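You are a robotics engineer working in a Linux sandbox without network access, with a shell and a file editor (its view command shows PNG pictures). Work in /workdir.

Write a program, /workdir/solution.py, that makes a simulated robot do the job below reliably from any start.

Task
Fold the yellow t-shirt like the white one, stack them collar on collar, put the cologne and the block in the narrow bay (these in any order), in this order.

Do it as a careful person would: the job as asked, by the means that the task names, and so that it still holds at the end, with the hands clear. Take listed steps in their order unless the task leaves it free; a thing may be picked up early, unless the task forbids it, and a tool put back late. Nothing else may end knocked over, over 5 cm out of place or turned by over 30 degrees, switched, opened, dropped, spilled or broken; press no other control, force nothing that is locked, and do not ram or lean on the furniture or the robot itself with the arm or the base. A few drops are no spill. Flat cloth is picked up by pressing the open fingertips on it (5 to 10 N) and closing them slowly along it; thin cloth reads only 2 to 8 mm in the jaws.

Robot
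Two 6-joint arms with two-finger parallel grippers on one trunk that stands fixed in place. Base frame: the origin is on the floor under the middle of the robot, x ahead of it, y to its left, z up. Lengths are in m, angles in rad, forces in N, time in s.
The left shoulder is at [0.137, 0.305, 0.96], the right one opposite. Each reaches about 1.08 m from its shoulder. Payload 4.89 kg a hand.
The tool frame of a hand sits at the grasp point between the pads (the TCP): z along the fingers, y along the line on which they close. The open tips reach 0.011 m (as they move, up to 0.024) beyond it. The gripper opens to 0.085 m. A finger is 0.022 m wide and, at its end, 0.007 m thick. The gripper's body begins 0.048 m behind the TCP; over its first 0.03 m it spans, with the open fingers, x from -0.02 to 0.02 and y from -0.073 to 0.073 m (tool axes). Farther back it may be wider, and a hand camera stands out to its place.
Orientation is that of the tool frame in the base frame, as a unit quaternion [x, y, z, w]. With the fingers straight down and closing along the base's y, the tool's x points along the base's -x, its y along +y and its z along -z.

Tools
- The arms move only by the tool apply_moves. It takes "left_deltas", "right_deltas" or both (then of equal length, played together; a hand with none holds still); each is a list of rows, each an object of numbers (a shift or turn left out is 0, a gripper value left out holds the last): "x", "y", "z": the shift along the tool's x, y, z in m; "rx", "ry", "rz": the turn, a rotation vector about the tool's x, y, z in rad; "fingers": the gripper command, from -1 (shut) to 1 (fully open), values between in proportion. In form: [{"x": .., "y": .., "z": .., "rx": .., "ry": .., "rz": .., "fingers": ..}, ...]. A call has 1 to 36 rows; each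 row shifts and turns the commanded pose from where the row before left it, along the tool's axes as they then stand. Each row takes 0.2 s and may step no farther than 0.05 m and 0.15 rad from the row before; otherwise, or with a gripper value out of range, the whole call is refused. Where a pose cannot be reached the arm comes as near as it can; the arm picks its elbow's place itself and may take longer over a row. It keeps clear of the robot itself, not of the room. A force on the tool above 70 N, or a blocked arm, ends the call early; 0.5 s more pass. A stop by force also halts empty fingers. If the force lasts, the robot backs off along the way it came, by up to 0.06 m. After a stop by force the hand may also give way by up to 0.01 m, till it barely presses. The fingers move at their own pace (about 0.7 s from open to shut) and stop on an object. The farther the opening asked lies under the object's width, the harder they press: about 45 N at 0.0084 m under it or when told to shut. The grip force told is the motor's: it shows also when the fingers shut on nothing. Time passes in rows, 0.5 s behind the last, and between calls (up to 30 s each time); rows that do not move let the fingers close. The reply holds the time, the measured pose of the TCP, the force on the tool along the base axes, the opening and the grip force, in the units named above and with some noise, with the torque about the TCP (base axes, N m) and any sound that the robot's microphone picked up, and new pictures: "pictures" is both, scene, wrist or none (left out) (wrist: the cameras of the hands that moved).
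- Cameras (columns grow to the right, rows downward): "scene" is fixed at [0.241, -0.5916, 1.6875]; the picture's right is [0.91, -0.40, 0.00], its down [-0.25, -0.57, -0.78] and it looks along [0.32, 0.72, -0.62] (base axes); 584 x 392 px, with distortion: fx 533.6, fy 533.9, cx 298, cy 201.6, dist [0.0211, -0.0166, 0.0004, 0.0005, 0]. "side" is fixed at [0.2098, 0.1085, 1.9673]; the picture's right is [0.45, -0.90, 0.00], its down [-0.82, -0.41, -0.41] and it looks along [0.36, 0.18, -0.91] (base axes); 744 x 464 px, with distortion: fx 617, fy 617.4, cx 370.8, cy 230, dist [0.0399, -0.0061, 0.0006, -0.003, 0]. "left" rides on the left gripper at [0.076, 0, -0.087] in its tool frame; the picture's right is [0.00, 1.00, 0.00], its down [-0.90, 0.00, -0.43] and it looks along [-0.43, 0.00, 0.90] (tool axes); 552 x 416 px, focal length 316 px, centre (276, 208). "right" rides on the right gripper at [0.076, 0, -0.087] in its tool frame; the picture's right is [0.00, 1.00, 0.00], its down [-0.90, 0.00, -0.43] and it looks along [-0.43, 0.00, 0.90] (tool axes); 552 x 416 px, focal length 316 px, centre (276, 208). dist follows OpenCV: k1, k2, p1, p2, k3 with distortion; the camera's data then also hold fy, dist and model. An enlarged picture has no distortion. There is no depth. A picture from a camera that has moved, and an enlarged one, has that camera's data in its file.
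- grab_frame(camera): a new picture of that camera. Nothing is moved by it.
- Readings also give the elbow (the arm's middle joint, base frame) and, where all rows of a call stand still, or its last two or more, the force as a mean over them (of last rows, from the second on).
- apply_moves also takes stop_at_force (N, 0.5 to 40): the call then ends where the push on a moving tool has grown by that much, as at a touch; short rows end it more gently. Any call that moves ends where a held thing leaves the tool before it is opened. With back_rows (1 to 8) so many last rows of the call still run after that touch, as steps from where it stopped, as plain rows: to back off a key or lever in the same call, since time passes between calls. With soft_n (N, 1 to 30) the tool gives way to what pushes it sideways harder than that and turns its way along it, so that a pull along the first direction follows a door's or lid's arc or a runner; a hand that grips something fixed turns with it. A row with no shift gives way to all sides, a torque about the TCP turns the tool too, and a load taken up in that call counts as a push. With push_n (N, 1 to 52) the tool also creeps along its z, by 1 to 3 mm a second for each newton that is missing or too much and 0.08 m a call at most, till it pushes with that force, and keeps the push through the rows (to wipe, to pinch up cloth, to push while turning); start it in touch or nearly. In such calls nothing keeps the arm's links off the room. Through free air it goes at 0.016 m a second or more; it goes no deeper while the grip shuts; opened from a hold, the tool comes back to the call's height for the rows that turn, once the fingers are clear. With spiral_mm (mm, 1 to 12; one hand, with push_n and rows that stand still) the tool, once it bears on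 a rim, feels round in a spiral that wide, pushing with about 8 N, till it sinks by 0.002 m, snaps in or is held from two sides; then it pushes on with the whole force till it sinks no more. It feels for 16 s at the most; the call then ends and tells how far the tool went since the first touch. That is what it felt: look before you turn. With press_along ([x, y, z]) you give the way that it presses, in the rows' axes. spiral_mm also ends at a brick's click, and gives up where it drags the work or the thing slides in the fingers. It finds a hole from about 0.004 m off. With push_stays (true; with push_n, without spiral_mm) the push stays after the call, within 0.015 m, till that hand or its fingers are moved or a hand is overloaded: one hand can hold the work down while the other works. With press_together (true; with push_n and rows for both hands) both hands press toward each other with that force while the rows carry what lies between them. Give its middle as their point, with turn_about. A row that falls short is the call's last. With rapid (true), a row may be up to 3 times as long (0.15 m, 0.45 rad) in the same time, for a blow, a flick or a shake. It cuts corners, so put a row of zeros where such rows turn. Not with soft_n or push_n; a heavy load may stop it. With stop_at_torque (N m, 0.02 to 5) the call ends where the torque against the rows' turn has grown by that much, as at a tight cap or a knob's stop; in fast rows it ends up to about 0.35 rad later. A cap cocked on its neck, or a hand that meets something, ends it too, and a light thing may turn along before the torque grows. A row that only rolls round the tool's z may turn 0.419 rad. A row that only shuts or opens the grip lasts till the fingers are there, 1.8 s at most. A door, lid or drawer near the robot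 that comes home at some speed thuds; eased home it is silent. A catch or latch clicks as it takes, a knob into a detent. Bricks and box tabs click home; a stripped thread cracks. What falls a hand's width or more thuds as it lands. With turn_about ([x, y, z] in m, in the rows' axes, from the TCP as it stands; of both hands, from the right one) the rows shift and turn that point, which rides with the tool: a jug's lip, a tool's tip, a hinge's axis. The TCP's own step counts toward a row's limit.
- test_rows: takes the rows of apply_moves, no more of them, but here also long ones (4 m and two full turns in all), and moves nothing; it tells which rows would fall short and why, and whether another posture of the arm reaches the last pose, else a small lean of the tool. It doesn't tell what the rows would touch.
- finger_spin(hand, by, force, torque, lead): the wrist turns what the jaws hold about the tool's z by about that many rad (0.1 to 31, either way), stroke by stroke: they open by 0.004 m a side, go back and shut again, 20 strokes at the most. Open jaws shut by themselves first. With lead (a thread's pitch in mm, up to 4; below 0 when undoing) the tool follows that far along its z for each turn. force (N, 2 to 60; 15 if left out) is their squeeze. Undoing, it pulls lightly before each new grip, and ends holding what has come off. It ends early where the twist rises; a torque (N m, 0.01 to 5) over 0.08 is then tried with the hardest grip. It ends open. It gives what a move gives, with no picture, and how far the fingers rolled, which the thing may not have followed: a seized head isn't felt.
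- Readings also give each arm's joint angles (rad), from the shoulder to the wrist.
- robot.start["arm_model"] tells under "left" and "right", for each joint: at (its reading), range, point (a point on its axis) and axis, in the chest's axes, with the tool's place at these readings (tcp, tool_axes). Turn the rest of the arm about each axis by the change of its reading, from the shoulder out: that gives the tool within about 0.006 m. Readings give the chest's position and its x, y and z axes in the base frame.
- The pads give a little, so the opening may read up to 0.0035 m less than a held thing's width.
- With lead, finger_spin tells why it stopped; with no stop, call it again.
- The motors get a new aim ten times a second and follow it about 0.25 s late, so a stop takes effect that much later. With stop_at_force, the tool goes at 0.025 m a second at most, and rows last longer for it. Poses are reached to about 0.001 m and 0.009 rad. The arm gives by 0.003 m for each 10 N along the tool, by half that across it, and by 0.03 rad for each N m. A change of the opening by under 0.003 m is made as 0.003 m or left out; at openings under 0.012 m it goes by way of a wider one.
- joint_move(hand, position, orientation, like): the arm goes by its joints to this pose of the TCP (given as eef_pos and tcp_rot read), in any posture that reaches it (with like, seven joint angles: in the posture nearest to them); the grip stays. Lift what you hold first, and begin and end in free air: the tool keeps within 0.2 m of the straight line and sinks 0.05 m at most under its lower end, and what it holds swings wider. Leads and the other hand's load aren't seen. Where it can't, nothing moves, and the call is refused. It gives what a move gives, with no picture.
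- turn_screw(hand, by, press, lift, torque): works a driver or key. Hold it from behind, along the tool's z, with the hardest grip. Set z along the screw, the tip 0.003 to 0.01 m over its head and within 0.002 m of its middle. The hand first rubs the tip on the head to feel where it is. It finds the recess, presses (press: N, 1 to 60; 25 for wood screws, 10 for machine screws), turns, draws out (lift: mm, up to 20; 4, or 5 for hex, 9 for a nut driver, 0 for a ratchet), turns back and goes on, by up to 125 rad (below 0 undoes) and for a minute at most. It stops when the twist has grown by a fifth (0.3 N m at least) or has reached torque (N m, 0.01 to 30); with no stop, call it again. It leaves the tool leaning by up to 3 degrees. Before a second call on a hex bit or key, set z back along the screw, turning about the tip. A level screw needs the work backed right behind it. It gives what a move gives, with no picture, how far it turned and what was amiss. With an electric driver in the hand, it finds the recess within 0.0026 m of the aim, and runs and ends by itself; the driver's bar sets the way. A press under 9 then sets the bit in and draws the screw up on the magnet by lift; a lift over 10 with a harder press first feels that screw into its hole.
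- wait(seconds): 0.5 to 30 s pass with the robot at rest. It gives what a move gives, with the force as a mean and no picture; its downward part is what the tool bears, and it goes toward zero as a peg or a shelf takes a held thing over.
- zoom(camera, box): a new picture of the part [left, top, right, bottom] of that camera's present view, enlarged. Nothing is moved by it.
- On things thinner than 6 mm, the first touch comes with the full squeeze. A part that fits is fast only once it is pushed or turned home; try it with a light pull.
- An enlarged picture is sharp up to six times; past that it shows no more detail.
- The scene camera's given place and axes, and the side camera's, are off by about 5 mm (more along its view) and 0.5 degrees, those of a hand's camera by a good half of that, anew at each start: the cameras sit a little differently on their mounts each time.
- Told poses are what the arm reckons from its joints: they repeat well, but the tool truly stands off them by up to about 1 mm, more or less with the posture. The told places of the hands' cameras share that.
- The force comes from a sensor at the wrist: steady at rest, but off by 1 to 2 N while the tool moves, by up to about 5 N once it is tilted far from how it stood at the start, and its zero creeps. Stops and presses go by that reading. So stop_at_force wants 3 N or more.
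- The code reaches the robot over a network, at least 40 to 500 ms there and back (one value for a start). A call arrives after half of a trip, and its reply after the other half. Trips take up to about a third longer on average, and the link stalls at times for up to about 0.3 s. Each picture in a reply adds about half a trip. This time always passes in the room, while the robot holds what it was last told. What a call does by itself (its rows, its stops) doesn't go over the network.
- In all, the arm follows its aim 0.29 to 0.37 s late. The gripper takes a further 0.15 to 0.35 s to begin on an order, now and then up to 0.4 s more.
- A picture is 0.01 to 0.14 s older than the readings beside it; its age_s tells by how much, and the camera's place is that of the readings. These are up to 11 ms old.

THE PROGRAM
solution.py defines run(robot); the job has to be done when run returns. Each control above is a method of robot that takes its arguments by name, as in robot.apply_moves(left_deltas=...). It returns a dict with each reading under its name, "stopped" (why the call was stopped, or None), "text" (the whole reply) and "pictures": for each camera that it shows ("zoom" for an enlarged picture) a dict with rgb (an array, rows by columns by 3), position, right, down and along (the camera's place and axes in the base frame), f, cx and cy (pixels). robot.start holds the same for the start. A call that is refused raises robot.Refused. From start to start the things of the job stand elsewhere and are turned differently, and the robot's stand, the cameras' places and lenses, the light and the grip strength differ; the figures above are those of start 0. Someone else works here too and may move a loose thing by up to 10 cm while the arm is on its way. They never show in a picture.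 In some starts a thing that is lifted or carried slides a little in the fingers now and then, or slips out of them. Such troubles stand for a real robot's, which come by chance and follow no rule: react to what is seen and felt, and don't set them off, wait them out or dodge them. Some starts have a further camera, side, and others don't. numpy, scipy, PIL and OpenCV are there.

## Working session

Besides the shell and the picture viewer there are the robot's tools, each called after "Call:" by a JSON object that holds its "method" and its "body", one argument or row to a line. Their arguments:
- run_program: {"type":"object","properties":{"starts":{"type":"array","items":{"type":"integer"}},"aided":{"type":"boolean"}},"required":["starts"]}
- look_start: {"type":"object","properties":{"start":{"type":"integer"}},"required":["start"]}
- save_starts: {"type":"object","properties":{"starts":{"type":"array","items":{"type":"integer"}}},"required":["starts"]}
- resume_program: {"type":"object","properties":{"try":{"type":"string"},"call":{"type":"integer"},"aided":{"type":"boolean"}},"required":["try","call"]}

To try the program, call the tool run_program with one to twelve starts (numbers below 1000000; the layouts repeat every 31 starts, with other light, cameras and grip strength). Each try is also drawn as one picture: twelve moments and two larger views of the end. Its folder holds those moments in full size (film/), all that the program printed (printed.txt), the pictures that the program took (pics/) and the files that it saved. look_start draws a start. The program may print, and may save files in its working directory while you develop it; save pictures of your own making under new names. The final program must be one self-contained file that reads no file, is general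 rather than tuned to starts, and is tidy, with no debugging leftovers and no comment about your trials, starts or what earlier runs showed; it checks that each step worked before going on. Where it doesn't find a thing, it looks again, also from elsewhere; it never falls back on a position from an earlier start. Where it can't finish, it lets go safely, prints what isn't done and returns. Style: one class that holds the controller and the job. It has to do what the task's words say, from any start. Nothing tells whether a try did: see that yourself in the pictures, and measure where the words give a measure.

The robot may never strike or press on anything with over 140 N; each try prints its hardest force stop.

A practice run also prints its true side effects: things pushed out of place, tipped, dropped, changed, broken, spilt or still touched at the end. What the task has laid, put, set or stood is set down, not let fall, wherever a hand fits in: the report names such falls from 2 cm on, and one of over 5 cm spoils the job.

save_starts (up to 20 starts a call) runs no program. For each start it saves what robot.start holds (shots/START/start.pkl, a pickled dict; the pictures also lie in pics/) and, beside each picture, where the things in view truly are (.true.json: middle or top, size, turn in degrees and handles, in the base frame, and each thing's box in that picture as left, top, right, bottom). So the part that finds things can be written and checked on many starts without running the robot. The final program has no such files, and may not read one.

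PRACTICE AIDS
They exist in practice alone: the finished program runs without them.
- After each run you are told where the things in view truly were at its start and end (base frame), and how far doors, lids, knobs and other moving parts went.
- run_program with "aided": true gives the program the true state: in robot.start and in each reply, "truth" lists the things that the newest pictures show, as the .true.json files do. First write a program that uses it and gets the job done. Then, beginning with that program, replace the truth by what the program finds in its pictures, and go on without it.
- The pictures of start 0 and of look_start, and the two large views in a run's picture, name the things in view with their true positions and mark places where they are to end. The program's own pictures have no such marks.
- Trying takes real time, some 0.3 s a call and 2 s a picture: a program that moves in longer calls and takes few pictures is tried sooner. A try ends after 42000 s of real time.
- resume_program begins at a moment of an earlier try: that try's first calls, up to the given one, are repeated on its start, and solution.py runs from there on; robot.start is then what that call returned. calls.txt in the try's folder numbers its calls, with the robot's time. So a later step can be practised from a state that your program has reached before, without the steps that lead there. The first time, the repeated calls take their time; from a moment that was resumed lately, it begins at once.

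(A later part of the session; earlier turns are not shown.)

```bash
cd /workdir; cat src/f_fold.py src/g_job.py src/z_run.py
```

```text
    # ---------------------------------------------------------------- folding

    def fold_in_half(self, view, fit):
        """Lift the shirt at both ends of its middle line and lay it down with the lower half underneath."""
        inside = self.in_shirt(fit, view['outline'])
        across = inside[abs(inside[:, 0] - HALFWAY) < 0.006, 1]
        places = [(HALFWAY, min(across.max(), 0.155) - 0.016), (HALFWAY, max(across.min(), -0.155) + 0.016)]
        self.note('folding the shirt in two')
        self.hang_by(view, fit['origin'] + places @ fit['axes'], [fit['axes'][0]] * 2, HALF_HOLD, -fit['axes'][0], strictness=1.0)

    def halved_flaw(self, view, fit):
        """The worst fault of the halved shirt, as a multiple of what may be left when it is stacked."""
        if view['print'] is None or fit['score'] < 0.3:
            return np.inf
        along, across = self.in_shirt(fit, view['outline']).T
        fold = along[(along < 0.3) & (abs(across) < 0.11)]
        return self.worst(length=abs(np.ptp(along[abs(across) < 0.11]) - self.pile['size'][0]) / 0.025, fold=np.ptp(fold) / 0.025,
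                          top=self.shortfall(view, fit, 'collar', 'shoulder') / 0.03,
                          chest=self.creased(view, fit, (0.25, 0.355), 0.085) / 4.0)

    @staticmethod
    def lay_points(pile, order, across):
        """Places over a pile for the left and the right hand; with order 1 the left one holds the collar end."""
        return [pile['centre'] + (grip - pile['size'][0] / 2) * pile['along'] + across * left_of(pile['along'])
                for grip in SIDE_GRIPS[::order]]

    def stacking_slack(self, pile, order):
        """How much reach the arms have to spare when they lay the shirt on a pile (or on each of many)."""
        limits = [0.1 * (order * pile['along'] @ self.baseline + 0.3)]
        stations = [[at_height(point, self.z + 0.07) for point in self.lay_points(pile, order, across)] for across in (-CREASE, CREASE)]
        for points in stations:
            for hand, point in zip(HANDS, points):
                limits += [1.02 - self.distance(hand, point), self.distance(hand, point) - 0.33,
                           self.table['size'][1] - 0.08 - self.on_table(point[..., :2])[..., 1]]
        slack = np.atleast_1d(np.min(limits, 0))
        near = slack > -0.02
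        for points in stations if near.any() else ():
            gap = self.likely_gap({hand: point.reshape(-1, 3)[near] for hand, point in zip(HANDS, points)})
            slack[near] = np.minimum(slack[near], gap + 0.01)
        return slack

    def stacking_places(self, order, clear=True):
        """(costs, centres, turns) of the tray's moves after which both hands reach all of the white shirt, least first."""
        centres, turns = self.tray_places(clear)
        slack = self.stacking_slack(self.with_tray(self.pile, centres, turns), order)
        costs = length(centres - self.tray['centre']) + 0.15 * abs(turns) + 6 * np.maximum(0.02 - slack, 0)
        costs[1:] += 0.1
        best = [i for i in np.argsort(costs) if slack[i] > -0.02]
        return costs[best], centres[best], turns[best]

    def stacking_stands(self):
        """For each order of the hands, the place that the tray takes by its least move, with that move's cost and turn."""
        stands = {}
        for order in (1, -1):
            costs, centres, turns = self.stacking_places(order, False)
            if len(costs):
                stands[order] = dict(self.with_tray(self.tray, centres[0], turns[0]), cost=costs[0], turn=turns[0])
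        return stands

    def stacking_limits(self, pairs, cover, collar, stands):
        """How well the hands reach a side of the halved shirt, and how much room that leaves for the tray."""
        limits = [np.full(len(cover), -0.1)]
        for order, tray in stands.items():
            reach = np.min([np.maximum(*(self.distance(hand, place) for hand, place in zip(HANDS, pair[::order]))) for pair in pairs], 0)
            limits.append(np.minimum(np.minimum(HALF_HOLD['reach'] - reach, self.outside(tray, cover).min(1) - 0.01),
                                     0.1 * (order * collar @ self.baseline + 0.1)) - 0.04 * tray['cost'])
        return [np.max(limits, 0)]

    def plan_stack(self, fit):
        """Which side to lift, with which hand at the collar end, and where the tray has to stand for it."""
        plans = []
        for order in (1, -1):
            costs, centres, turns = self.stacking_places(order)
            for cost, centre, turn in zip(costs[:1500], centres, turns):
                slide = (centre, turn) if turn or length(centre - self.tray['centre']) else None
                if slide and not self.tray_grip(*slide):
                    continue
                ends = self.lay_points(self.with_tray(self.pile, centre, turn), order, 0.0)
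                for side in (1, -1):
                    places = fit['origin'] + [(HALFWAY + grip, side * CREASE) for grip in SIDE_GRIPS[::order]] @ fit['axes']
                    twists = [self.line_of(*ends) - self.line_of(*places) + self.bearing(hand, place) - self.bearing(hand, end)
                              for hand, place, end in zip(HANDS, places, ends)]
                    effort, poses = self.pinch_pair(places, [fit['axes'][1]] * 2, 1.0, twists)
                    plans.append(dict(cost=3 * cost + effort + 10 * (poses is None), order=order, side=side, slide=slide,
                                      places=dict(zip(HANDS, places)), poses=poses))
                break
        return min(plans, key=lambda plan: plan['cost'], default=None)

    def stack(self, view, fit):
        """Take the next step toward stacking the halved shirt: clear the way, place shirt and tray, or lay it on."""
        self.find_tray(self.tray['centre'])
        plan = self.plan_stack(fit)
        with self.without_things():
            free = self.plan_stack(fit)
        if free is None:
            self.shake_out(view)
        elif plan is None or plan['cost'] > free['cost'] + 3:
            stand = free['slide'] or (self.tray['centre'], 0.0)
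            self.park_things([(self.swept_by_tray(*stand), 0.07), (self.shirt_outline[::4], 0.0)])
        elif plan['poses'] is None:
            self.bring_within_reach(view, plan['places'], 0.96)
        elif plan['slide']:
            self.tray_drawn = True
            self.slide_tray(self.with_tray(self.tray, *plan['slide']), plan['slide'][1])
        else:
            self.fold_onto_pile(plan)

    def fold_onto_pile(self, plan):
        """Hang the halved shirt by one side's fold line and lay it on the white one, out and back, so that both
        sides end underneath."""
        self.note('folding the sides under and laying the shirt on the white one')
        middle, line, span = self.take_hold(plan['poses'], 0.014)
        way = plan['side'] * left_of(self.pile['along'])

        def over_pile(across, height):
            ends = self.lay_points(self.pile, plan['order'], plan['side'] * across)
            return self.between(sum(ends) / 2, self.line_of(*ends), span, PILE_HEIGHT + height)

        top = PILE_HEIGHT + SIDE_LAY[0][1] + 0.02
        self.play(self.raised(0.03), self.between(middle, line, span, top), speed=0.15)
        self.play(*self.swing(middle, line, span, self.lay_points(self.pile, plan['order'], plan['side'] * SIDE_LAY[0][0]), top), speed=0.15)
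        self.shirt_at, self.shape = self.pile['centre'], 'folded'
        self.play(*(over_pile(*step) for step in SIDE_LAY[:-1]), self.trailing(over_pile(*SIDE_LAY[-1]), way), speed=0.1)
        self.slip_off(HANDS, way, 0.02)

    def swing(self, middle, line, span, goals, height):
        """Stages that take a hold across to the two hands' goals."""
        return [self.between(middle + part * (sum(goals) / 2 - middle), line + part * (self.line_of(*goals) - line), span, height)
                for part in np.linspace(0, 1, 7)[1:]]

    def stack_flaw(self, view):
        """The worst fault of the shirt on the pile, as a multiple of what a neat stack may have."""
        if view['print'] is None:
            return np.inf
        places, half = self.within(self.pile, view['outline']), self.pile['size'] / 2
        low, high = places.min(0), places.max(0)
        middle, sun = (low + high) / 2, self.within(self.pile, view['print'])
        jutting = []
        for k, sign in itertools.product((0, 1), (1, -1)):
            out = sign * (places[:, k] - middle[k])
            rim = out[(out > 0) & (abs(places[:, 1 - k] - middle[1 - k]) < 0.75 * half[1 - k])]
            jutting.append(out.max() - np.percentile(rim, 60) - 0.012 * (k == 0 and sign == 1))
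        fit = dict(origin=view['print'] - PRINT[0] * self.pile['along'], axes=np.array([self.pile['along'], left_of(self.pile['along'])]))
        return self.worst(edges=abs(np.array([high - half, low + half])).max() / 0.02, size=abs(high - low - 2 * half).max() / 0.02,
                          jutting=max(jutting) / 0.014, middle=abs(sun[1] - middle[1]) / 0.02,
                          collar=abs(high[0] - sun[0] - PATTERN[:, 0].max() + PRINT[0]) / 0.022,
                          chest=self.creased(view, fit, (0.25, 0.355), 0.06) / 3.0)

    # ---------------------------------------------------------------- the job

    def in_tray(self, view):
        """Whether part of the shirt lies in the tray."""
        return (self.outside(self.tray, view['grid'][view['mask']]) < -0.01).mean() > 0.12

    def handle_shirt(self, view):
        """Do whatever brings the shirt, as it lies now, one step nearer to the stack."""
        patience = 1 + 0.15 * max(len(self.holds) - 3, 0)
        if self.shape == 'halved':
            fit = self.fit_pattern(view, 'halved')
            if self.halved_flaw(view, fit) <= 1 + 0.5 * self.moves / MOST_MOVES:
                return self.stack(view, fit)
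            self.holds = []
            return self.shake_out(view)
        fit = self.fit_pattern(view)
        if self.flat_flaw(view, fit) <= patience:
            return self.fold_in_half(view, fit)
        return self.open_further(view, fit)

    def fold_and_stack(self):
        """Work on the shirt until it lies neatly on the white one; true if it does."""
        self.see_shirt()
        self.make_room()
        self.clear_work_area()
        for self.moves in range(MOST_MOVES + 1):
            view = self.see_shirt()
            try:
                if self.in_tray(view) or self.shape == 'folded':
                    self.find_tray(self.tray['centre'], covered=True)
                    flaw = self.stack_flaw(view) if self.shape == 'folded' else np.inf
                    if flaw <= 1 or self.moves > MOST_MOVES - (4 if flaw > 1.3 else 12):
                        return flaw <= 1.25
                    self.take_off_tray(view)
                    self.holds = []
                elif self.moves == MOST_MOVES:
                    break
                elif self.notice_things(view['picture']):
                    self.clear_work_area()
                elif self.shape == 'flat' and self.tray_drawn:
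                    self.tray_drawn = False
                    self.return_tray(self.tray_aside, False)
                else:
                    self.handle_shirt(view)
            except Slipped:
                self.note('the hold on the shirt was lost')
                self.put_down()
        return False

    def run(self):
        """Do the job step by step and tell what is left undone."""
        steps = ['fold the yellow t-shirt and stack it on the white one', 'leave the tray in its place',
                 'put the cologne into the bay', 'put the block into the bay']
        done = []
        try:
            self.survey()
            done.append(self.fold_and_stack())
            done.append(self.return_tray(self.tray_home, self.outside(self.tray, self.shirt_at) < 0))
            self.fill_bay()
            done += [self.in_bay('cologne'), self.in_bay('block')]
        except (Failed, self.robot.Refused) as problem:
            self.note('stopping: %s' % problem)
            with contextlib.suppress(Failed, self.robot.Refused):
                self.put_down()
        with contextlib.suppress(self.robot.Refused):
            self.go_home(HANDS)
        left = [step for step, finished in itertools.zip_longest(steps, done) if not finished]
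        self.note('not done: ' + '; '.join(left) if left else 'the job is done')


def run(robot):
    Job(robot).run()
```

```bash
cd /workdir; cat src/c_things.py
```

```text
    # ---------------------------------------------------------------- survey

    def survey(self):
        """Find the table, its height, the tray and the loose things."""
        pictures = [self.prepare(picture, camera) for camera, picture in self.state['pictures'].items()]
        heap = self.unproject(*self.search('yellow', pictures), self.z + 0.025)
        tray = self.unproject(*self.search('teal', pictures), self.z + 0.015)
        close = self.look(heap)
        pixel = self.blob(close, 'yellow')
        if pixel is None:
            raise Failed('the yellow t-shirt is not where it seemed to be')
        self.shirt_at = self.unproject(close, pixel, self.z + 0.025)
        pictures += [close, self.look(tray, 0.45), self.snap('scene')]
        self.fit_table(pictures, self.shirt_at)
        self.fit_tray(pictures[-2], tray)
        self.feel_table(pictures[-3:-1])
        self.find_tray(tray, pictures[-2])
        far_end = self.shirt_at + 0.25 * unit(self.shirt_at - self.tray['centre'])
        pictures.append(self.look(far_end, 0.5))
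        self.fit_table(pictures, self.shirt_at)
        self.tray_home = self.tray_aside = self.tray
        for name in ('cologne', 'block'):
            self.find_thing(name, [pictures[-1], self.balanced(close, None)])

    def search(self, colour, pictures):
        """A picture that shows a colour and the pixel; the hands look around if the fixed cameras do not."""
        for picture in pictures:
            if picture.get('dist') is not None and self.blob(picture, colour) is not None:
                return picture, self.blob(picture, colour)
        for bearing in (0.0, 0.5, -0.5):
            for hand in HANDS:
                picture = self.look(self.arms[hand]['base'][:2] + 0.75 * heading(bearing), 0.5, hand)
                if self.blob(picture, colour) is not None:
                    return picture, self.blob(picture, colour)
        raise Failed('nothing %s in sight' % colour)

    def feel_table(self, pictures):
        """Take the table's height by touching a bare place of it."""
        grid = self.grid(self.shirt_at, 1.2, 0.005)
        bare = np.zeros(grid.shape[:2], bool)
        for picture in pictures:
            rgb, valid = self.rectify(picture, grid, self.z)
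            plain = np.ptp(rgb, axis=-1) < 0.2 * rgb.max(-1)
            bare |= morph(valid & plain & (self.table_margin(grid) > 0), cv2.MORPH_ERODE, 8)
        room = ndimage.distance_transform_edt(bare) * 0.005 + 0.04
        if self.tray:
            room = np.minimum(room, self.outside(self.tray, grid))
        reach = np.minimum(*(self.distance(hand, grid) for hand in HANDS))
        worth = np.where(bare & (self.on_table(grid)[..., 1] < self.table['size'][1] - 0.2), np.minimum(room, 0.12), -1)
        spot = grid[np.unravel_index((worth - np.maximum(reach - 0.85, 0) - 0.01 * reach).argmax(), worth.shape)]
        hand = self.nearer_hand(spot)
        above = self.pose(hand, at_height(spot, self.z + 0.12), self.bearing(hand, spot), opening=0.0)
        self.travel({hand: self.within_reach(hand, above)})
        if not self.touch_down(hand, 0.24):
            raise Failed('the table was not felt')
        self.z = self.now(hand)[2] + 0.0003 * self.state[hand + '_force'][2]
        self.note('the table is %.3f m high' % self.z)

    def find_tray(self, near, picture=None, covered=False):
        """Measure tray, bay and white shirt, looking again from other places until a picture shows them well."""
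        for height, shift in ((0.45, 0.0), (0.52, 0.0), (0.5, 0.08), (0.5, -0.08), (0.42, 0.0)):
            picture = picture or self.look(near + shift * self.table['axes'][1], height)
            if self.fit_tray(picture, near) and (covered or self.fit_pile(picture)):
                return picture
            near, picture = self.tray['centre'] if self.tray else near, None
        raise Failed('the tray with the white t-shirt was not found')

    def find_thing(self, name, pictures=()):
        """Locate the block or the cologne, looking along all of the table if need be."""
        places = [self.things[name]['place']] if name in self.things else []
        places += [self.table['corner'] + self.table['size'] * [u, v] @ self.table['axes']
                   for v in (0.35, 0.7) for u in (0.6, 0.85, 0.35, 0.1)]
        pictures = list(pictures)
        while pictures or places:
            thing = self.fit_thing(name, pictures.pop(0) if pictures else self.look(places.pop(0), 0.45))
            if thing and thing['lying']:
                thing = self.fit_thing(name, self.look(thing['place'], 0.3))
            if thing:
                self.things[name] = thing
                return
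        raise Failed('the %s was not found' % name)

    def notice_things(self, picture):
        """Look again for a loose thing that a picture shows in a new place; true if there was one."""
        moved = False
        for name, known in self.things.items():
            thing = self.fit_thing(name, picture)
            if thing and thing['quality'] > 0.75 and length(thing['place'] - known['place']) > 0.03:
                self.note('the %s has been moved' % name)
                self.find_thing(name, [picture])
                moved = True
        return moved

    # ---------------------------------------------------------------- the cologne and the block

    @staticmethod
    def bulk(name, thing):
        """Radius and height of the room that a loose thing takes."""
        if thing['lying']:
            return 0.055, 2 * BOTTLE_RADIUS + 0.015
        return 0.028, BLOCK_SIDE if name == 'block' else BOTTLE_HEIGHT

    def clearance(self, poses, ignore=None):
        """Least distance of fingers, knuckles and camera from the tray's walls, the shirts in it and the loose things."""
        tcp, turn = self.frame(poses)
        finger = [(0.011, 0.008, 0.022), (0.011, 0.012, 0.005), (0.011, 0.016, -0.012), (0.02, 0.034, -0.05)]
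        jaws = np.array([[edge * x, side * y, z] for side in (-1, 1) for edge in (-1, 1) for x, y, z in finger])
        jaws = jaws + poses[..., 6, None, None] / 2 * np.sign(jaws) * [0, 1, 0]
        rest = [[0, 0, TIP], [0.045, 0, -0.15], [0.045, 0, -0.22]] + [CAMERA + [0.02, y, 0.015] for y in (-0.025, 0.025)]
        points = np.concatenate([jaws, np.broadcast_to(rest, jaws.shape[:-2] + (len(rest), 3))], -2)
        points = tcp[..., None, :] + np.einsum('...ij,...kj->...ki', turn, points)
        places, height = points[..., :2], points[..., 2] - self.z
        walls = np.minimum(abs(self.outside(self.tray, places) + 0.002), abs(self.outside(self.bay, places) - 0.002)) - 0.002
        gaps = [np.maximum(walls, height - TRAY_HEIGHT)]
        if ignore:
            gaps.append(np.maximum(self.outside(self.pile, places), height - STACK_HEIGHT))
        for name, thing in self.things.items():
            if name != ignore:
                offsets, axis = places - thing['place'], heading(thing['yaw']) * thing['lying']
                offsets -= np.clip(offsets @ axis, -0.035, 0.035)[..., None] * axis
                gaps.append(np.maximum(length(offsets) - 0.028, height - self.bulk(name, thing)[1]))
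        return np.min(gaps, axis=(0, -1))

    def upright_poses(self, hand, place, z, yaws, tilts, opening):
        """All combinations of yaws and tilts at one place."""
        middle = self.neutral(hand, place)
        yaws, tilts = np.meshgrid(middle + wrap(np.asarray(yaws) - middle), tilts, indexing='ij')
        poses = np.zeros(yaws.shape + (7,))
        poses[..., :3], poses[..., 3], poses[..., 6] = at_height(place, z), yaws, opening
        poses[..., 4:6] = tilts[..., None] * heading(yaws)
        return poses

    def from_shirt(self, places):
        """Distance of places from the yellow shirt, negative within it."""
        sides = spatial.ConvexHull(self.shirt_outline).equations
        return (places @ sides[:, :2].T + sides[:, 2]).max(-1)

    def ways_to_take(self, name, purpose):
        """Ways to grip a thing and to set it down: yaws, tilts and fingertip height for each of the two."""
        thing, tilts = self.things[name], np.arange(-1.0, 0.66, 0.05)
        any_yaw = angle_of(self.tray['along']) + np.radians(np.arange(0, 360, 10))
        if name == 'block':
            return [((thing['yaw'] + np.arange(4) * np.pi / 2, tilts, 0.013), (any_yaw, tilts, 0.013))]
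        if not thing['lying']:
            return [((any_yaw, tilts, 0.03), (any_yaw, tilts, 0.03))]
        leans, ends = np.arange(0.5, 1.06, 0.05), ((1, thing['yaw'] + np.pi), (-1, thing['yaw']))
        if purpose == 'upright':
            return [(([yaw], sign * leans, 0.012), (any_yaw, sign * (leans - np.pi / 2), BOTTLE_MIDDLE)) for sign, yaw in ends]
        return [(([yaw], tilts, 0.008), (any_yaw, tilts, 0.008)) for _, yaw in ends if purpose == 'aside']

    def plan_carry(self, name, goal, purpose='aside', hands=HANDS):
        """The cheapest grip and set-down for taking a thing 'aside', into the 'bay' or 'upright'; None if there is none."""
        size, in_bay = BLOCK_SIDE if name == 'block' else 2 * BOTTLE_RADIUS, purpose == 'bay'

        def costs(hand, poses):
            room = self.clearance(poses, name)
            good = self.feasible(hand, poses) & self.feasible(hand, poses + 0.06 * np.eye(7)[2]) & (room > 0.002)
            good[good] = self.passes_idle(hand, poses[good])
            cost = 0.08 * abs(poses[..., 3] - self.neutral(hand, poses)) + 0.5 * length(poses[..., 4:6])
            return np.where(good, cost + 25 * np.maximum(0.025 - room, 0), np.inf)

        plans = []
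        for hand in hands:
            for (yaws, tilts, z), (end_yaws, end_tilts, end_z) in self.ways_to_take(name, purpose):
                grips = self.upright_poses(hand, self.things[name]['place'], self.z + z, yaws, tilts, size + 0.024)
                downs = self.upright_poses(hand, goal, self.z + end_z + in_bay * TRAY_FLOOR, end_yaws, end_tilts, size + 0.012)
                tips = grips[..., None, :2] + left_of(heading(grips[..., None, 3])) * (size / 2 + 0.018) * [[1], [-1]]
                pick = costs(hand, grips) + 25 * np.clip(0.025 - self.from_shirt(tips).min(-1), 0, 0.03)
                askew = in_bay * abs(heading(downs[..., 3]) @ self.bay['along'])
                put = costs(hand, downs) + np.where(askew < 0.55, askew, np.inf)
                total = pick[:, None] + put + 0.05 * abs(grips[:, None, :, 3] - downs[..., 3])
                for i, k, tilt in zip(*np.unravel_index(np.argsort(total, axis=None)[:120:4], total.shape)):
                    grip, down = grips[i, tilt], downs[k, tilt]
                    if np.isfinite(total[i, k, tilt]) and self.feasible(hand, self.carried(grip, down, 12) + 0.02 * np.eye(7)[2], -1).all():
                        plans.append(dict(cost=total[i, k, tilt], hand=hand, size=size, grip=grip, down=down))
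                        break
        return min(plans, key=lambda plan: plan['cost'], default=None)

    @staticmethod
    def carried(grip, down, count):
        """Poses between a grip and a set-down; the tilt stays one about the jaws' line."""
        poses = np.linspace(grip, down, count)
        poses[:, 4:6] = np.linspace(*(pose[4:6] @ heading(pose[3]) for pose in (grip, down)), count)[:, None] * heading(poses[:, 3])
        return poses

    def approach(self, name, goal, purpose):
        """Bring a hand over a thing and see that the thing is still there; the plan for carrying it, or None."""
        for _ in range(3):
            plan, before = self.plan_carry(name, goal, purpose), self.things[name]
            if plan is None:
                break
            hand = plan['hand']
            above = self.within_reach(hand, self.shifted(plan['grip'], z=self.z + self.bulk(name, before)[1] + 0.045, opening=OPEN))
            if not self.travel({hand: above}):
                break
            thing = self.fit_thing(name, self.snap(hand))
            if thing and thing['lying'] == before['lying'] and length(thing['place'] - before['place']) < 0.02:
                self.things[name] = before if thing['lying'] else thing
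                return self.plan_carry(name, goal, purpose, [hand]) or plan
            self.find_thing(name)
            if self.things[name]['lying'] != before['lying']:
                break
            if length(self.things[name]['place'] - before['place']) < 0.01 and self.travel({hand: above}):
                return self.plan_carry(name, goal, purpose, [hand])
        return None

    def carry(self, name, goal, purpose='aside'):
        """Pick up the block or the cologne, set it down at the goal and see where it has come to be."""
        plan = self.approach(name, goal, purpose)
        if plan is None:
            return
        hand, grip, size = plan['hand'], plan['grip'], plan['size']
        shut = size - 0.012

        def held():
            return size - 0.006 < self.width(hand) < size + 0.005

        self.move({hand: [self.within_reach(hand, self.shifted(grip, z=self.now(hand)[2] - 0.015))]})
        if not self.move({hand: [self.shifted(grip, [0, 0, 0.05]), grip]}, stop_at_force=9):
            self.move({hand: [self.shifted(grip, opening=shut)]}, rest=4)
            way = [self.shifted(pose, opening=shut) for pose in self.carry_route(name, plan, purpose)]
            if held() and not self.move({hand: way}, speed=0.11) and held():
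                self.move({hand: [self.shifted(plan['down'], [0, 0, -0.016], opening=shut)]}, speed=0.05, stop_at_force=4)
            elif held():
                self.touch_down(hand, 0.12, 4.0)
            self.things[name]['place'] = self.now(hand)[:2]
        self.let_go(hand, size + 0.012)
        self.find_thing(name)

    def rise_over(self, name, places):
        """How high a carried thing has to be at places: just off the bare table, higher over what lies on it."""
        extra = 0.03 * self.things[name]['lying']
        rise = np.where(self.outside(self.tray, places) < 0.06 + extra, TRAY_HEIGHT + 0.014, 0.013)
        rise[np.minimum(self.from_shirt(places), self.outside(self.pile, places)) < 0.027 + extra] = 0.1
        for other, thing in self.things.items():
            if other != name:
                radius, top = self.bulk(other, thing)
                rise = np.where(length(places - thing['place']) < radius + 0.05 + extra, np.maximum(rise, top + 0.02), rise)
        return rise

    def carry_route(self, name, plan, purpose):
        """Poses for a carried thing along a short way that keeps low and off the table's edges."""
        hand, grip, down = plan['hand'], plan['grip'], plan['down']
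        bends = self.grid((grip[:2] + down[:2]) / 2, 0.901, 0.06).reshape(-1, 1, 2)
        parts = np.linspace(0, 1, 14)[:, None]
        ways = np.concatenate([grip[:2] + parts * (bends - grip[:2]), bends + parts[1:] * (down[:2] - bends)], 1)
        steps, reach, deep = length(np.diff(ways, axis=1)), self.distance(hand, ways), self.on_table(ways)[..., 1]
        risk = 1 + 40 * self.rise_over(name, ways) + 60 * np.maximum(0.11 - self.table_margin(ways), 0)
        risk += 300 * np.maximum(np.maximum(reach - max(*reach[0, [0, -1]], 0.9), min(*reach[0, [0, -1]], 0.4) - reach), 0)
        risk += 300 * np.maximum(deep - max(*deep[0, [0, -1]], self.table['size'][1] - 0.15), 0)
        best = (steps * risk[:, 1:]).sum(1).argmin()
        run = np.append(0, np.cumsum(steps[best]))
        poses = self.carried(grip, down, int(run[-1] / 0.02) + 6)
        poses[:, :2] = np.column_stack([np.interp(np.linspace(0, run[-1], len(poses)), run, ways[best, :, k]) for k in (0, 1)])
        rise = ndimage.maximum_filter1d(self.rise_over(name, poses[:, :2]), 3) + 0.01 * (purpose == 'upright')
        poses[:, 2] = max(grip[2], down[2] - 0.002) + rise
        return [*poses, self.shifted(down, [0, 0, 0.015])]

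    def let_go(self, hand, opening):
        """Open the jaws, then lift the hand clear."""
        pose = self.shifted(self.now(hand), opening=max(opening, self.width(hand)))
        self.move({hand: [pose]}, rest=3)
        self.move({hand: [self.shifted(pose, [0, 0, 0.04]), self.within_reach(hand, self.shifted(pose, z=self.z + 0.15))]})

    def free_spots(self, name):
        """Bare places of the table where a thing may be put, their room, and their distance from a hand that reaches the bay."""
        spots = self.grid(self.table['corner'] + self.table['size'] / 2 @ self.table['axes'], 1.4, 0.02).reshape(-1, 2)
        room = np.min([self.table_margin(spots) + 0.01, self.from_shirt(spots) - 0.015]
                      + [self.outside(tray, spots) for tray in (self.tray, self.tray_home, self.tray_aside)]
                      + [length(spots - thing['place']) - 0.055 for other, thing in self.things.items() if other != name], 0)
        reach = np.min([self.distance(hand, spots) for hand in HANDS if self.distance(hand, self.tray_home['centre']) < 1.0], 0)
        good = (room > 0.055 + 0.015 * self.things[name]['lying']) & (abs(reach - 0.66) < 0.31)
        return spots[good], room[good], reach[good]

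    def carry_to_best(self, name, spots, worth, purpose='aside'):
        """Take a thing to the worthiest spot that can be reached, easily if possible; false if there is none."""
        tried = []
        for spot in spots[np.argsort(-worth)[:120:3]]:
            plan = self.plan_carry(name, spot, purpose)
            if plan:
                tried.append((plan['cost'] + 0.02 * len(tried), len(tried), spot))
                if plan['cost'] < 2.0:
                    break
        if tried:
            self.note('moving the %s aside' % name if purpose == 'aside' else 'standing the %s up' % name)
            self.carry(name, min(tried)[2], purpose)
        return bool(tried)

    def park(self, name, busy):
        """Put a thing far from busy places, unless it is there already."""
        for attempt in range(4):
            thing, (spots, _, _) = self.things[name], self.free_spots(name)
            if not len(spots):
                return
            room = np.minimum(self.room_from(busy, spots), 0.2)
            worth = room - 0.06 * length(spots - thing['place']) - 0.6 * (name == 'cologne') * np.maximum(0.1 - self.table_margin(spots), 0)
            enough = self.room_from(busy, thing['place'][None])[0] > min(0.15, room[worth.argmax()] - 0.025 - 0.02 * attempt)
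            if enough and length(spots - thing['place']).min() < 0.03 or not self.carry_to_best(name, spots, worth):
                return

    @staticmethod
    def room_from(busy, places):
        """Distance of places from busy ones; each group of those comes with an allowance."""
        return np.min([length(places[:, None] - points).min(1) + allowance for points, allowance in busy], 0)

    def park_things(self, busy):
        for name in sorted(self.things, key=lambda name: -length(self.things[name]['place'] - self.shirt_at)):
            self.park(name, busy)

    def clear_work_area(self):
        """Move the cologne and the block to where neither the shirt, the hands nor the tray will touch them."""
        busy = [(self.shirt_outline[::4], 0.0), (np.linspace(self.shirt_at, self.pile['centre'], 6), 0.0)]
        with self.without_things():
            for hold, side in ((SHOULDER_HOLD, 1), (SHOULDER_HOLD, -1), (HALF_HOLD, None)):
                plan = self.plan_lay(hold, side)
                busy += [(plan['cover'], 0.0)] + [(point + back * unit(self.arms[hand]['base'][:2] - point), 0.0)
                                                  for back in (0.1, 0.2) for hand in HANDS for point in [np.array(plan[hand])]]
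            stands = self.stacking_stands()
        if stands:
            stand = stands[max(stands, key=lambda order: -order * plan['along'] @ self.baseline)]
            busy.append((self.swept_by_tray(stand['centre'], stand['turn']), 0.07))
        self.park_things(busy)

    @contextlib.contextmanager
    def without_things(self):
        """Plan as if the cologne and the block were not there."""
        known, self.things = self.things, {}
        try:
            yield
        finally:
            self.things = known

    def in_bay(self, name):
        return self.outside(self.bay, self.things[name]['place']) < -0.012

    def put_in_bay(self, name):
        """Stand the cologne or the block in the bay, by way of an easier place if need be."""
        self.find_thing(name)
        for _ in range(8):
            thing = self.things[name]
            if self.in_bay(name) and not thing['lying']:
                break
            self.find_tray(self.tray['centre'], covered=True)
            goals = self.bay['centre'] + np.array([0.05, -0.05, 0.07, -0.07, 0.03, -0.03])[:, None] * self.bay['along']
            for other in set(self.things) - {name}:
                goals = goals[length(goals - self.things[other]['place']) > self.bulk(other, self.things[other])[0] + 0.05]
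            plans = [(plan['cost'] + 0.02 * i, i) for i, goal in enumerate(goals) for plan in [self.plan_carry(name, goal, 'bay')] if plan]
            spots, room, reach = self.free_spots(name)
            worth = (np.minimum(np.minimum(room, self.table['size'][1] - 0.11 - self.on_table(spots)[:, 1]), 0.16)
                     - 0.3 * abs(reach - 0.66) - 0.1 * length(spots - thing['place']))
            if plans:
                self.note('putting the %s into the bay' % name)
                self.carry(name, goals[min(plans)[1]], 'bay')
            elif not (thing['lying'] and self.carry_to_best(name, spots, worth, 'upright') or self.carry_to_best(name, spots, worth)):
                break

    def fill_bay(self):
        """Put both things into the bay; the second round sees that they are there, and mends it if they are not."""
        for name in 2 * ('cologne', 'block'):
            with contextlib.suppress(Failed):
                self.put_in_bay(name)
```

```bash
cd /workdir; cat src/ca_tray.py; cat dev/devjob.py dev/e15.py dev/mk.sh dev/build.sh dev/ed.py dev/lib.py dev/t_pairs.py
```

```text
    # ---------------------------------------------------------------- sliding the tray

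    def with_tray(self, box, centre, turn):
        """Where a box that rides on the tray lies once the tray has this centre and is turned by this much."""
        along, offset = heading(angle_of(self.tray['along']) + turn), self.within(self.tray, box['centre'])
        return dict(box, centre=centre + offset[..., :1] * along + offset[..., 1:] * left_of(along),
                    along=heading(angle_of(box['along']) + turn))

    @staticmethod
    def corners_of(box):
        along = box['along'][..., None, :]
        signs = np.array([[1, 1], [1, -1], [-1, -1], [-1, 1]]) * box['size'] / 2
        return box['centre'][..., None, :] + signs[:, :1] * along + signs[:, 1:] * left_of(along)

    def stands_safely(self, tray):
        """Whether the tray keeps off the wall and juts out only a little over the table's other edges."""
        corners = self.corners_of(tray)
        return ((self.table_margin(corners).min(-1) > -0.06) & (self.table_margin(tray['centre']) > 0.09)
                & (self.on_table(corners)[..., 1].max(-1) < self.table['size'][1] - 0.02))

    def tray_places(self, clear=True):
        """Centres and turns with which the tray can stand on the table, beginning with its present place."""
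        centres = self.grid(self.tray['centre'], 1.3, 0.02).reshape(-1, 2)
        turns = np.radians(np.arange(-165, 180, 15))
        centres, turns = np.repeat(centres, len(turns), 0), np.tile(turns, len(centres))
        tray = self.with_tray(self.tray, centres, turns)
        good = self.stands_safely(tray)
        centres, turns, along = centres[good], turns[good], tray['along'][good]
        offsets = self.obstacles()[::2] - centres[:, None]
        room = np.maximum(abs((offsets * along[:, None]).sum(-1)) - tray['size'][0] / 2,
                          abs((offsets * left_of(along)[:, None]).sum(-1)) - tray['size'][1] / 2).min(1)
        least = 0.012 if clear else -np.inf
        return np.vstack([self.tray['centre'], centres[room > least]]), np.append(0.0, turns[room > least])

    def obstacles(self):
        """Points round the things that lie on the table."""
        rings = [thing['place'] + (self.bulk(name, thing)[0] + 0.007) * heading(np.arange(12) * np.pi / 6)
                 for name, thing in self.things.items()]
        shirt = [] if self.outside(self.tray, self.shirt_at) < 0 else [self.shirt_outline]
        return np.concatenate(rings + shirt + [[(9.0, 9.0)]])

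    def tray_way(self, centre, turn):
        """The tray at places along its way to a new one."""
        parts = np.linspace(0, 1, 3 + int(length(centre - self.tray['centre']) / 0.04 + abs(turn) / 0.08))
        return self.with_tray(self.tray, self.tray['centre'] + parts[:, None] * (centre - self.tray['centre']), parts * turn)

    def swept_by_tray(self, centre, turn):
        corners = self.corners_of(self.tray_way(centre, turn))
        return np.linspace(corners, np.roll(corners, 1, -2), 8).reshape(-1, 2)

    def tray_grip(self, centre, turn):
        """(hand, poses) for sliding the tray by a wall of its bay; None if no hand can or something is in the way."""
        way, obstacles = self.tray_way(centre, turn), self.obstacles()
        least = min(self.outside(self.tray, obstacles).min(), 0.015) - 0.003
        if self.table_margin(way['centre']).min() < 0.06 or any(
                self.outside(dict(way, centre=c, along=a), obstacles).min() < least for c, a in zip(way['centre'], way['along'])):
            return None
        if self.on_table(self.corners_of(way))[1:-1, :, 1].max() > self.table['size'][1] - 0.005:
            return None
        end, side = way['size'] / 2 - 0.002
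        walls = [(-end, across, np.pi / 2) for across in (0.0, 0.06, -0.06)] + [(0.04 - end, across, 0.0) for across in (side, -side)]
        turned = np.linspace(0, turn, len(way['centre']))
        for tilt in (0.0, 0.3, -0.3, 0.5, -0.5):
            options = []
            for (along, across, angle), hand, flip in itertools.product(walls, HANDS, (0.0, np.pi)):
                wall = at_height(way['centre'] + along * way['along'] + across * left_of(way['along']), self.z + 0.016)
                yaws = self.pose(hand, wall[0], angle_of(way['along'][0]) + angle + flip)[3] + turned
                poses = np.column_stack([wall, yaws, tilt * heading(yaws), 0 * yaws])
                ends = poses[[0, -1]] + [0, 0, 0.04, 0, 0, 0, 0.036]
                if (self.feasible(hand, np.vstack([poses, ends + 0.04 * np.eye(7)[2]])).all()
                        and self.passes_idle(hand, poses).all() and self.clearance(ends, 'tray').min() > 0.003):
                    cost = abs(self.distance(hand, wall) - 0.6).max() + 0.05 * abs(yaws - self.neutral(hand, wall)).max() + abs(across)
                    options.append((cost, len(options), hand, poses))
            if options:
                return min(options)[2:]
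        return None

    def slide_tray(self, goal, turn=None, covered=False):
        """Take the tray by a wall and slide it to where the goal box lies; true if it is seen there afterwards."""
        for attempt in range(4):
            self.find_tray(self.tray['centre'], covered=covered)
            turn = turn or 0.0
            turn += wrap(angle_of(goal['along']) - angle_of(self.tray['along']) - turn)
            if length(self.tray['centre'] - goal['centre']) < 0.015 and abs(turn) < 0.1:
                return True
            grip = self.tray_grip(goal['centre'], turn)
            if grip is None or attempt == 3:
                break
            self.note('sliding the tray')
            hand, poses = grip
            start = self.shifted(poses[0], opening=0.036)
            if self.travel({hand: self.shifted(start, [0, 0, 0.04])}) and not self.move({hand: [start]}, stop_at_force=9):
                self.move({hand: [poses[0]]}, rest=3)
                self.move({hand: poses[1:]}, speed=0.1)
                self.ride_with_tray(goal['centre'], turn, covered)
                turn = 0.0
            self.let_go(hand, 0.036)
        return False

    def ride_with_tray(self, centre, turn, covered):
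        """Reckon the places of the tray and of all that lies in it after a move."""
        if covered:
            self.shirt_outline = self.with_tray(dict(self.tray, centre=self.shirt_outline), centre, turn)['centre']
            self.shirt_at = self.shirt_outline.mean(0)
        self.tray, self.pile, self.bay = (self.with_tray(box, centre, turn) for box in (self.tray, self.pile, self.bay))

    def return_tray(self, goal, covered):
        """Slide the tray back to an earlier place, first moving aside what stands in its way; true if it is there."""
        if length(self.tray['centre'] - goal['centre']) < 0.01 and self.tray['along'] @ goal['along'] > 0.998:
            return True
        if self.slide_tray(goal, covered=covered):
            return True
        turn = wrap(angle_of(goal['along']) - angle_of(self.tray['along']))
        self.park_things([(self.swept_by_tray(goal['centre'], turn), 0.08)])
        return self.slide_tray(goal, covered=covered)

    def make_room(self):
        """Slide the tray to its end of the table if it stands where both hands need to work."""
        def slack():
            with self.without_things():
                return min(self.plan_lay(hold, side)['slack'] for hold, side in ((SHOULDER_HOLD, 1), (SHOULDER_HOLD, -1), (HALF_HOLD, None)))

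        before, tray = slack(), self.tray
        if before >= 0:
            return
        along, deep = self.on_table(tray['centre'])
        inset = tray['size'][1] / 2 - 0.025
        along = inset if along < self.table['size'][0] / 2 else self.table['size'][0] - inset
        centre = self.table['corner'] + np.array([along, max(deep, tray['size'][0] / 2)]) @ self.table['axes']
        goal = self.with_tray(tray, centre, wrap(2 * (angle_of(self.table['axes'][1]) - angle_of(tray['along']))) / 2)
        self.tray = goal
        after, self.tray = slack(), tray
        if after > before + 0.01 and self.slide_tray(goal):
            self.tray_aside = self.tray


import time, pickle, traceback
np.set_printoptions(precision=3, suppress=True, linewidth=200)
class Counted:
    def __init__(s,r): s.r=r; s.n=0; s.start=r.start; s.Refused=r.Refused
    def __getattr__(s,k):
        f=getattr(s.r,k)
        def g(**a): s.n+=1; return f(**a)
        return g
class Dev(Job):
    def __init__(s, robot):
        s.t0=time.time(); s.truth={}; s.n=0; Job.__init__(s, Counted(robot)); s.read(robot.start)
    def read(s, reply):
        t=reply.get('truth')
        if t:
            for o in (t['things'] if isinstance(t,dict) else t): s.truth[o['name']]=o
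        if reply.get('stopped') and 'as much as was asked' not in reply['stopped']: s.note('STOP '+reply['stopped'][:130]+' w %.0f %.0f'%(1000*reply['left_grip_width'],1000*reply['right_grip_width']))
        if 'left_eef_pos' in reply and len(reply['text'].split('clock:')[0])>3 and not reply.get('stopped'): s.note('TEXT '+reply['text'].split('clock:')[0][:150])
        return Job.read(s, reply)
    def note(s, text):
        with open('log.txt','a') as f: f.write('%5.0f|%4.0f %s\n'%(s.state['clock'],time.time()-s.t0,text))
    film=()
    def shot(s,tag,at,size=0.3,cams=('scene','side')):
        for cam in cams:
            p=s.robot.start['pictures'].get(cam) or getattr(s,'fixed',{}).get(cam)
            if p is None: continue
            c=s.project(p,at); r=size*p['f']/length(at-p['position']); H,W=p['rgb'].shape[:2]
            box=[int(np.clip(c[0]-r,0,W-40)),int(np.clip(c[1]-r,0,H-40)),int(np.clip(c[0]+r,40,W)),int(np.clip(c[1]+r,40,H))]
            z=s.robot.zoom(camera=cam,box=box)['pictures']['zoom']; s.k=getattr(s,'k',0)+1; cv2.imwrite('shot%02d_%s_%s.png'%(s.k,tag,cam),z['rgb'][...,::-1])
    def move(s, paths, **kw):
        n=len(next(iter(paths.values())))
        if s.film and n==s.film[0] and all(s.opening[h]<0.001 for h in paths) and max(p[-2][2] for p in paths.values())<s.z+0.1:
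            cuts=[0,*s.film[1:],n]; s.film=()
            for a,b in zip(cuts,cuts[1:]):
                r=s.move({h:p[a:b] for h,p in paths.items()},**kw)
                at=np.mean([s.now(h)[:3] for h in paths],0); at[2]=(at[2]+s.z)/2; s.shot('n%d_%d'%(n,b),at,0.26,('scene',))
                if r: break
            return r
        r=Job.move(s, paths, **kw)
        if r=='a hand fell short': s.note('FELL SHORT '+' '.join('%s now %s want %s'%(h,s.now(h),np.array(paths[h][-1])) for h in paths))
        if not r:
            for h in paths:
                e=length(s.now(h)[:3]-paths[h][-1][:3])
                if e>0.012: s.note('  off by %.3f %s at %s'%(e,h,paths[h][-1]))
        return r
    def pinch(s, poses, *a, **k):
        r=Job.pinch(s, poses, *a, **k); s.note('  pinch '+' '.join('%s z%.0f t%.1f w%.0f F%.0f'%(h[0],1000*(s.now(h)[2]-s.z),length(s.now(h)[4:6]),1000*s.width(h),s.state[h+'_force'][2]) for h in poses)); return r
    def see_shirt(s):
        v=Job.see_shirt(s); s.n+=1; y=s.truth.get('yellow t-shirt')
        pickle.dump(dict(centre=v['grid'].mean((0,1)),rgb=np.clip(v['rgb'],0,255).astype(np.uint8),mask=np.packbits(v['mask']),truth=y,table=s.table,tray=s.tray,pile=s.pile,bay=s.bay,gains=s.gains,call=s.robot.n,things=s.things,z=s.z,clock=s.state['clock'],shape=s.shape,holds=s.holds,moves=s.moves,tray_home=s.tray_home,tray_aside=s.tray_aside,tray_drawn=s.tray_drawn),open('see%02d.pkl'%s.n,'wb'))
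        s.note('  see%02d area %.4f %s call %d'%(s.n,v['mask'].sum()*1e-6,(y['lies_open'],y['top_z']) if y else '',s.robot.n)); return v
    def put_down(s):
        s.note('  widths %.1f %.1f z %.2f %.2f'%(1000*s.width('left'),1000*s.width('right'),s.now('left')[2]-s.z,s.now('right')[2]-s.z)); s.film=(); Job.put_down(s)
    def worst(s,**f):
        s.note('  '+s.shape+': '+' '.join('%s %.2f'%kv for kv in f.items())); return max(f.values())
    def fit_pattern(s,v,shape='flat'):
        F=Job.fit_pattern(s,v,shape); s.note('  fit %s %.2f %s'%(shape,F['score'],'P' if v['print'] is not None else 'u' if v['face_up'] else '-')); return F
    def find_thing(s,name,*a):
        Job.find_thing(s,name,*a); t=s.things[name]; T=s.truth.get(name)
        s.note('  %s at %s %s q%.2f'%(name,t['place'],'LYING %.2f'%t['yaw'] if t['lying'] else '',t['quality'])+(' err %s tilt %s'%((t['place']-T['centre'][:2]),T.get('tilt')) if T else ''))
    def report(s):
        T=s.truth
        for n,t in s.things.items():
            if n in T: print('   ',n,t['place'],'err',t['place']-T[n]['centre'][:2],'tilt',T[n]['tilt'])
        if 'narrow bay' in T: print('    bay err',s.bay['centre']-T['narrow bay']['top'][:2],s.bay['size'],'pile err',s.pile['centre']-T['folded white t-shirt']['centre'][:2],s.pile['size'],'%.1f'%(np.degrees(angle_of(s.pile['along']))-T['narrow bay']['yaw']),'table',s.table['corner'],s.table['size'])
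    def restore(s, f):
        d=pickle.load(open('/workdir/runs/'+f+'.pkl','rb'))
        for k in('table','tray','pile','bay','things','z','gains'): setattr(s,k,d[k])
        n=d['rgb'].shape[0]; grid=s.grid(d['centre'],n*MAP_STEP+1e-6,MAP_STEP); mask=np.unpackbits(d['mask'])[:n*n].reshape(n,n)>0
        s.shirt_at=grid[mask].mean(0); s.robot.n=d['call']; s.n=int(f[-2:])
        for k in('shape','holds','moves','tray_home','tray_aside','tray_drawn'): setattr(s,k,d.get(k,getattr(s,k)))
        v=s.describe(grid,d['rgb'].astype(np.float32),mask); s.shirt_outline=v['outline'][::4]
        return v
class Full(Dev):
    def see_shirt(s):
        if time.time()-s.t0>3000 and s.shape!='folded': raise Failed('real time is up')
        return Dev.see_shirt(s)
    def fold_onto_pile(s,plan):
        if not getattr(s,'filmed',0): s.filmed=1; s.film=(7,1,2,3,4,5,6)
        s.note('  order %d side %d'%(plan['order'],plan['side']))
        Dev.fold_onto_pile(s,plan)
def run(robot):
    j=Full(robot)
    try: j.run()
    except Exception: j.note(traceback.format_exc())
#!/bin/bash
cd /workdir; cat dev/devjob.py dev/$1.py > dev/tail.py; dev/build.sh dev/tail.py
#!/bin/bash
# usage: build.sh [dev tail]
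cd /workdir; cat src/[a-y]*_*.py ${1:-src/z_run.py} > solution.py; python3 -m py_compile solution.py
def sub(f,a,b,n=1):
    s=open(f).read(); assert s.count(a)>=1,(f,a); open(f,'w').write(s.replace(a,b) if n==0 else s.replace(a,b,n))
def cut(f,a,b,new):
    s=open(f).read(); i=s.index(a); k=s.index(b,i) if b else len(s); open(f,'w').write(s[:i]+new+s[k:])
A,B,C,T,D,E,F,G=('/workdir/src/%s.py'%n for n in('a_core','b_see','c_things','ca_tray','d_cloth','e_open','f_fold','g_job'))
import glob,pickle,sys,time,json
sys.path.insert(0,'/workdir/dev')
from sheet import sheet
from truth import truth
exec(''.join(open(f).read() for f in sorted(glob.glob('/workdir/src/[a-y]*_*.py'))))
np.set_printoptions(precision=3,suppress=True,linewidth=220)
class Fake:
    def __init__(s,i): s.start=pickle.load(open(f'/workdir/shots/{i}/start.pkl','rb'))
def bgr(a): return np.clip(a,0,255).astype(np.uint8)[...,::-1].copy()
def poly(j,im,grid,pts,col,closed=True,t=1): cv2.polylines(im,[np.round(j.cell_of(grid,pts)).astype(np.int32)],closed,col,t)
def boxpts(b): return b['centre']+np.array([[1,1],[1,-1],[-1,-1],[-1,1]])*b['size']/2@np.array([b['along'],left_of(b['along'])])
def tablepts(t): return t['corner']+np.array([[0,0],[1,0],[1,1],[0,1]])*t['size']@t['axes']
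def loadpic(f):
    d=json.load(open(f[:-4]+'.json')); p={k:(np.array(v) if isinstance(v,list) else v) for k,v in d.items()}
    p['rgb']=cv2.imread(f)[...,::-1].copy(); h,w=p['rgb'].shape[:2]; fr=np.ones((h,w),bool)
    if f.endswith(('left.png','right.png')): fr[255:,:175]=False; fr[255:,385:]=False
    p['free']=fr; return p
def loadsee(f):
    d=pickle.load(open(f,'rb')); n=d['rgb'].shape[0]; grid=Job.grid(d['centre'],n*MAP_STEP+1e-6,MAP_STEP); mask=np.unpackbits(d['mask'])[:n*n].reshape(n,n)>0
    o=max(cv2.findContours(mask.astype(np.uint8),cv2.RETR_EXTERNAL,cv2.CHAIN_APPROX_NONE)[0],key=len)
    v=dict(grid=grid,rgb=d['rgb'].astype(np.float32),mask=mask,outline=Job.place_of(grid,o[:,0]),area=mask.sum()*1e-6)
    import re; j=Job(Fake(int(re.search(r'start(\d+)',f).group(1))%31))
    for k in('table','tray','pile','things','z','bay'): setattr(j,k,d.get(k))
    for t in j.things.values(): t.setdefault('lying',False)
    v=j.describe(grid,v['rgb'],mask); j.shirt_at=grid[mask].mean(0); j.shirt_outline=v['outline'][::8]
    return j,v,d
def cropsee(j,v,im,size=0.6,out=None):
    c=j.cell_of(v['grid'],(v['outline'].min(0)+v['outline'].max(0))/2); n=int(size*1000); r=cv2.getRectSubPix(im,(n,n),(float(c[0]),float(c[1])))
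    return cv2.resize(r,(out,out),interpolation=cv2.INTER_AREA) if out else r
from lib import *
M=pickle.load(open('messy.pkl','rb'))
fs=[o['f'] for o in M if not(o['score']>0.21 and o['sh']<0.07 or o['score']>0.26 and o['hem']>=0.6) and o['area']>0.036]
if sys.argv[1]=='heap': fs=sorted(glob.glob('/workdir/runs/021*/see02.pkl'))+sorted(glob.glob('/workdir/runs/020*/see02.pkl'))+['/workdir/runs/021_start%s.pkl'%x for x in('9/see03','17/see03','27/see08','27/see10','18/see08','24/see10','24/see09','28/see07','18/see07','27/see07','28/see08')]
else: k=int(sys.argv[1]); fs=fs[::-1][k:k+30]
ims=[];labs=[]
for f in fs:
    j,v,d=loadsee(f); T=d['truth']; im=bgr(v['rgb']*190/np.median(v['rgb'][v['mask']][:,0])); P=lambda p:tuple(int(x) for x in j.cell_of(v['grid'],np.array(p)[:2]))
    for p,c in zip(T['own_corners']+[T['neck']],[(255,0,0)]*2+[(0,0,255)]*2+[(0,200,0)]): cv2.circle(im,P(p),5,c,-1)
    for r in j.corners(v): cv2.putText(im,'%d'%(10*r['merit']),P(r['point']+0.02*unit(r['point']-j.shirt_at)+[-0.012,-0.008]),0,0.7,(0,0,0),2)
    def hb(view,places,*a,**k):
      for p in places: cv2.circle(im,P(p),12,(0,0,0),2)
    j.hang_by=hb; j.note=lambda t:None; j.draw_out=lambda v:None; j.shake_out(v)
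    ims.append(cropsee(j,v,im,0.4 if sys.argv[1]=='heap' else 0.6,300)); labs.append(f[15:-4].replace('start',''))
sheet(ims,'/workdir/view/a.png',6,labels=labs)
```

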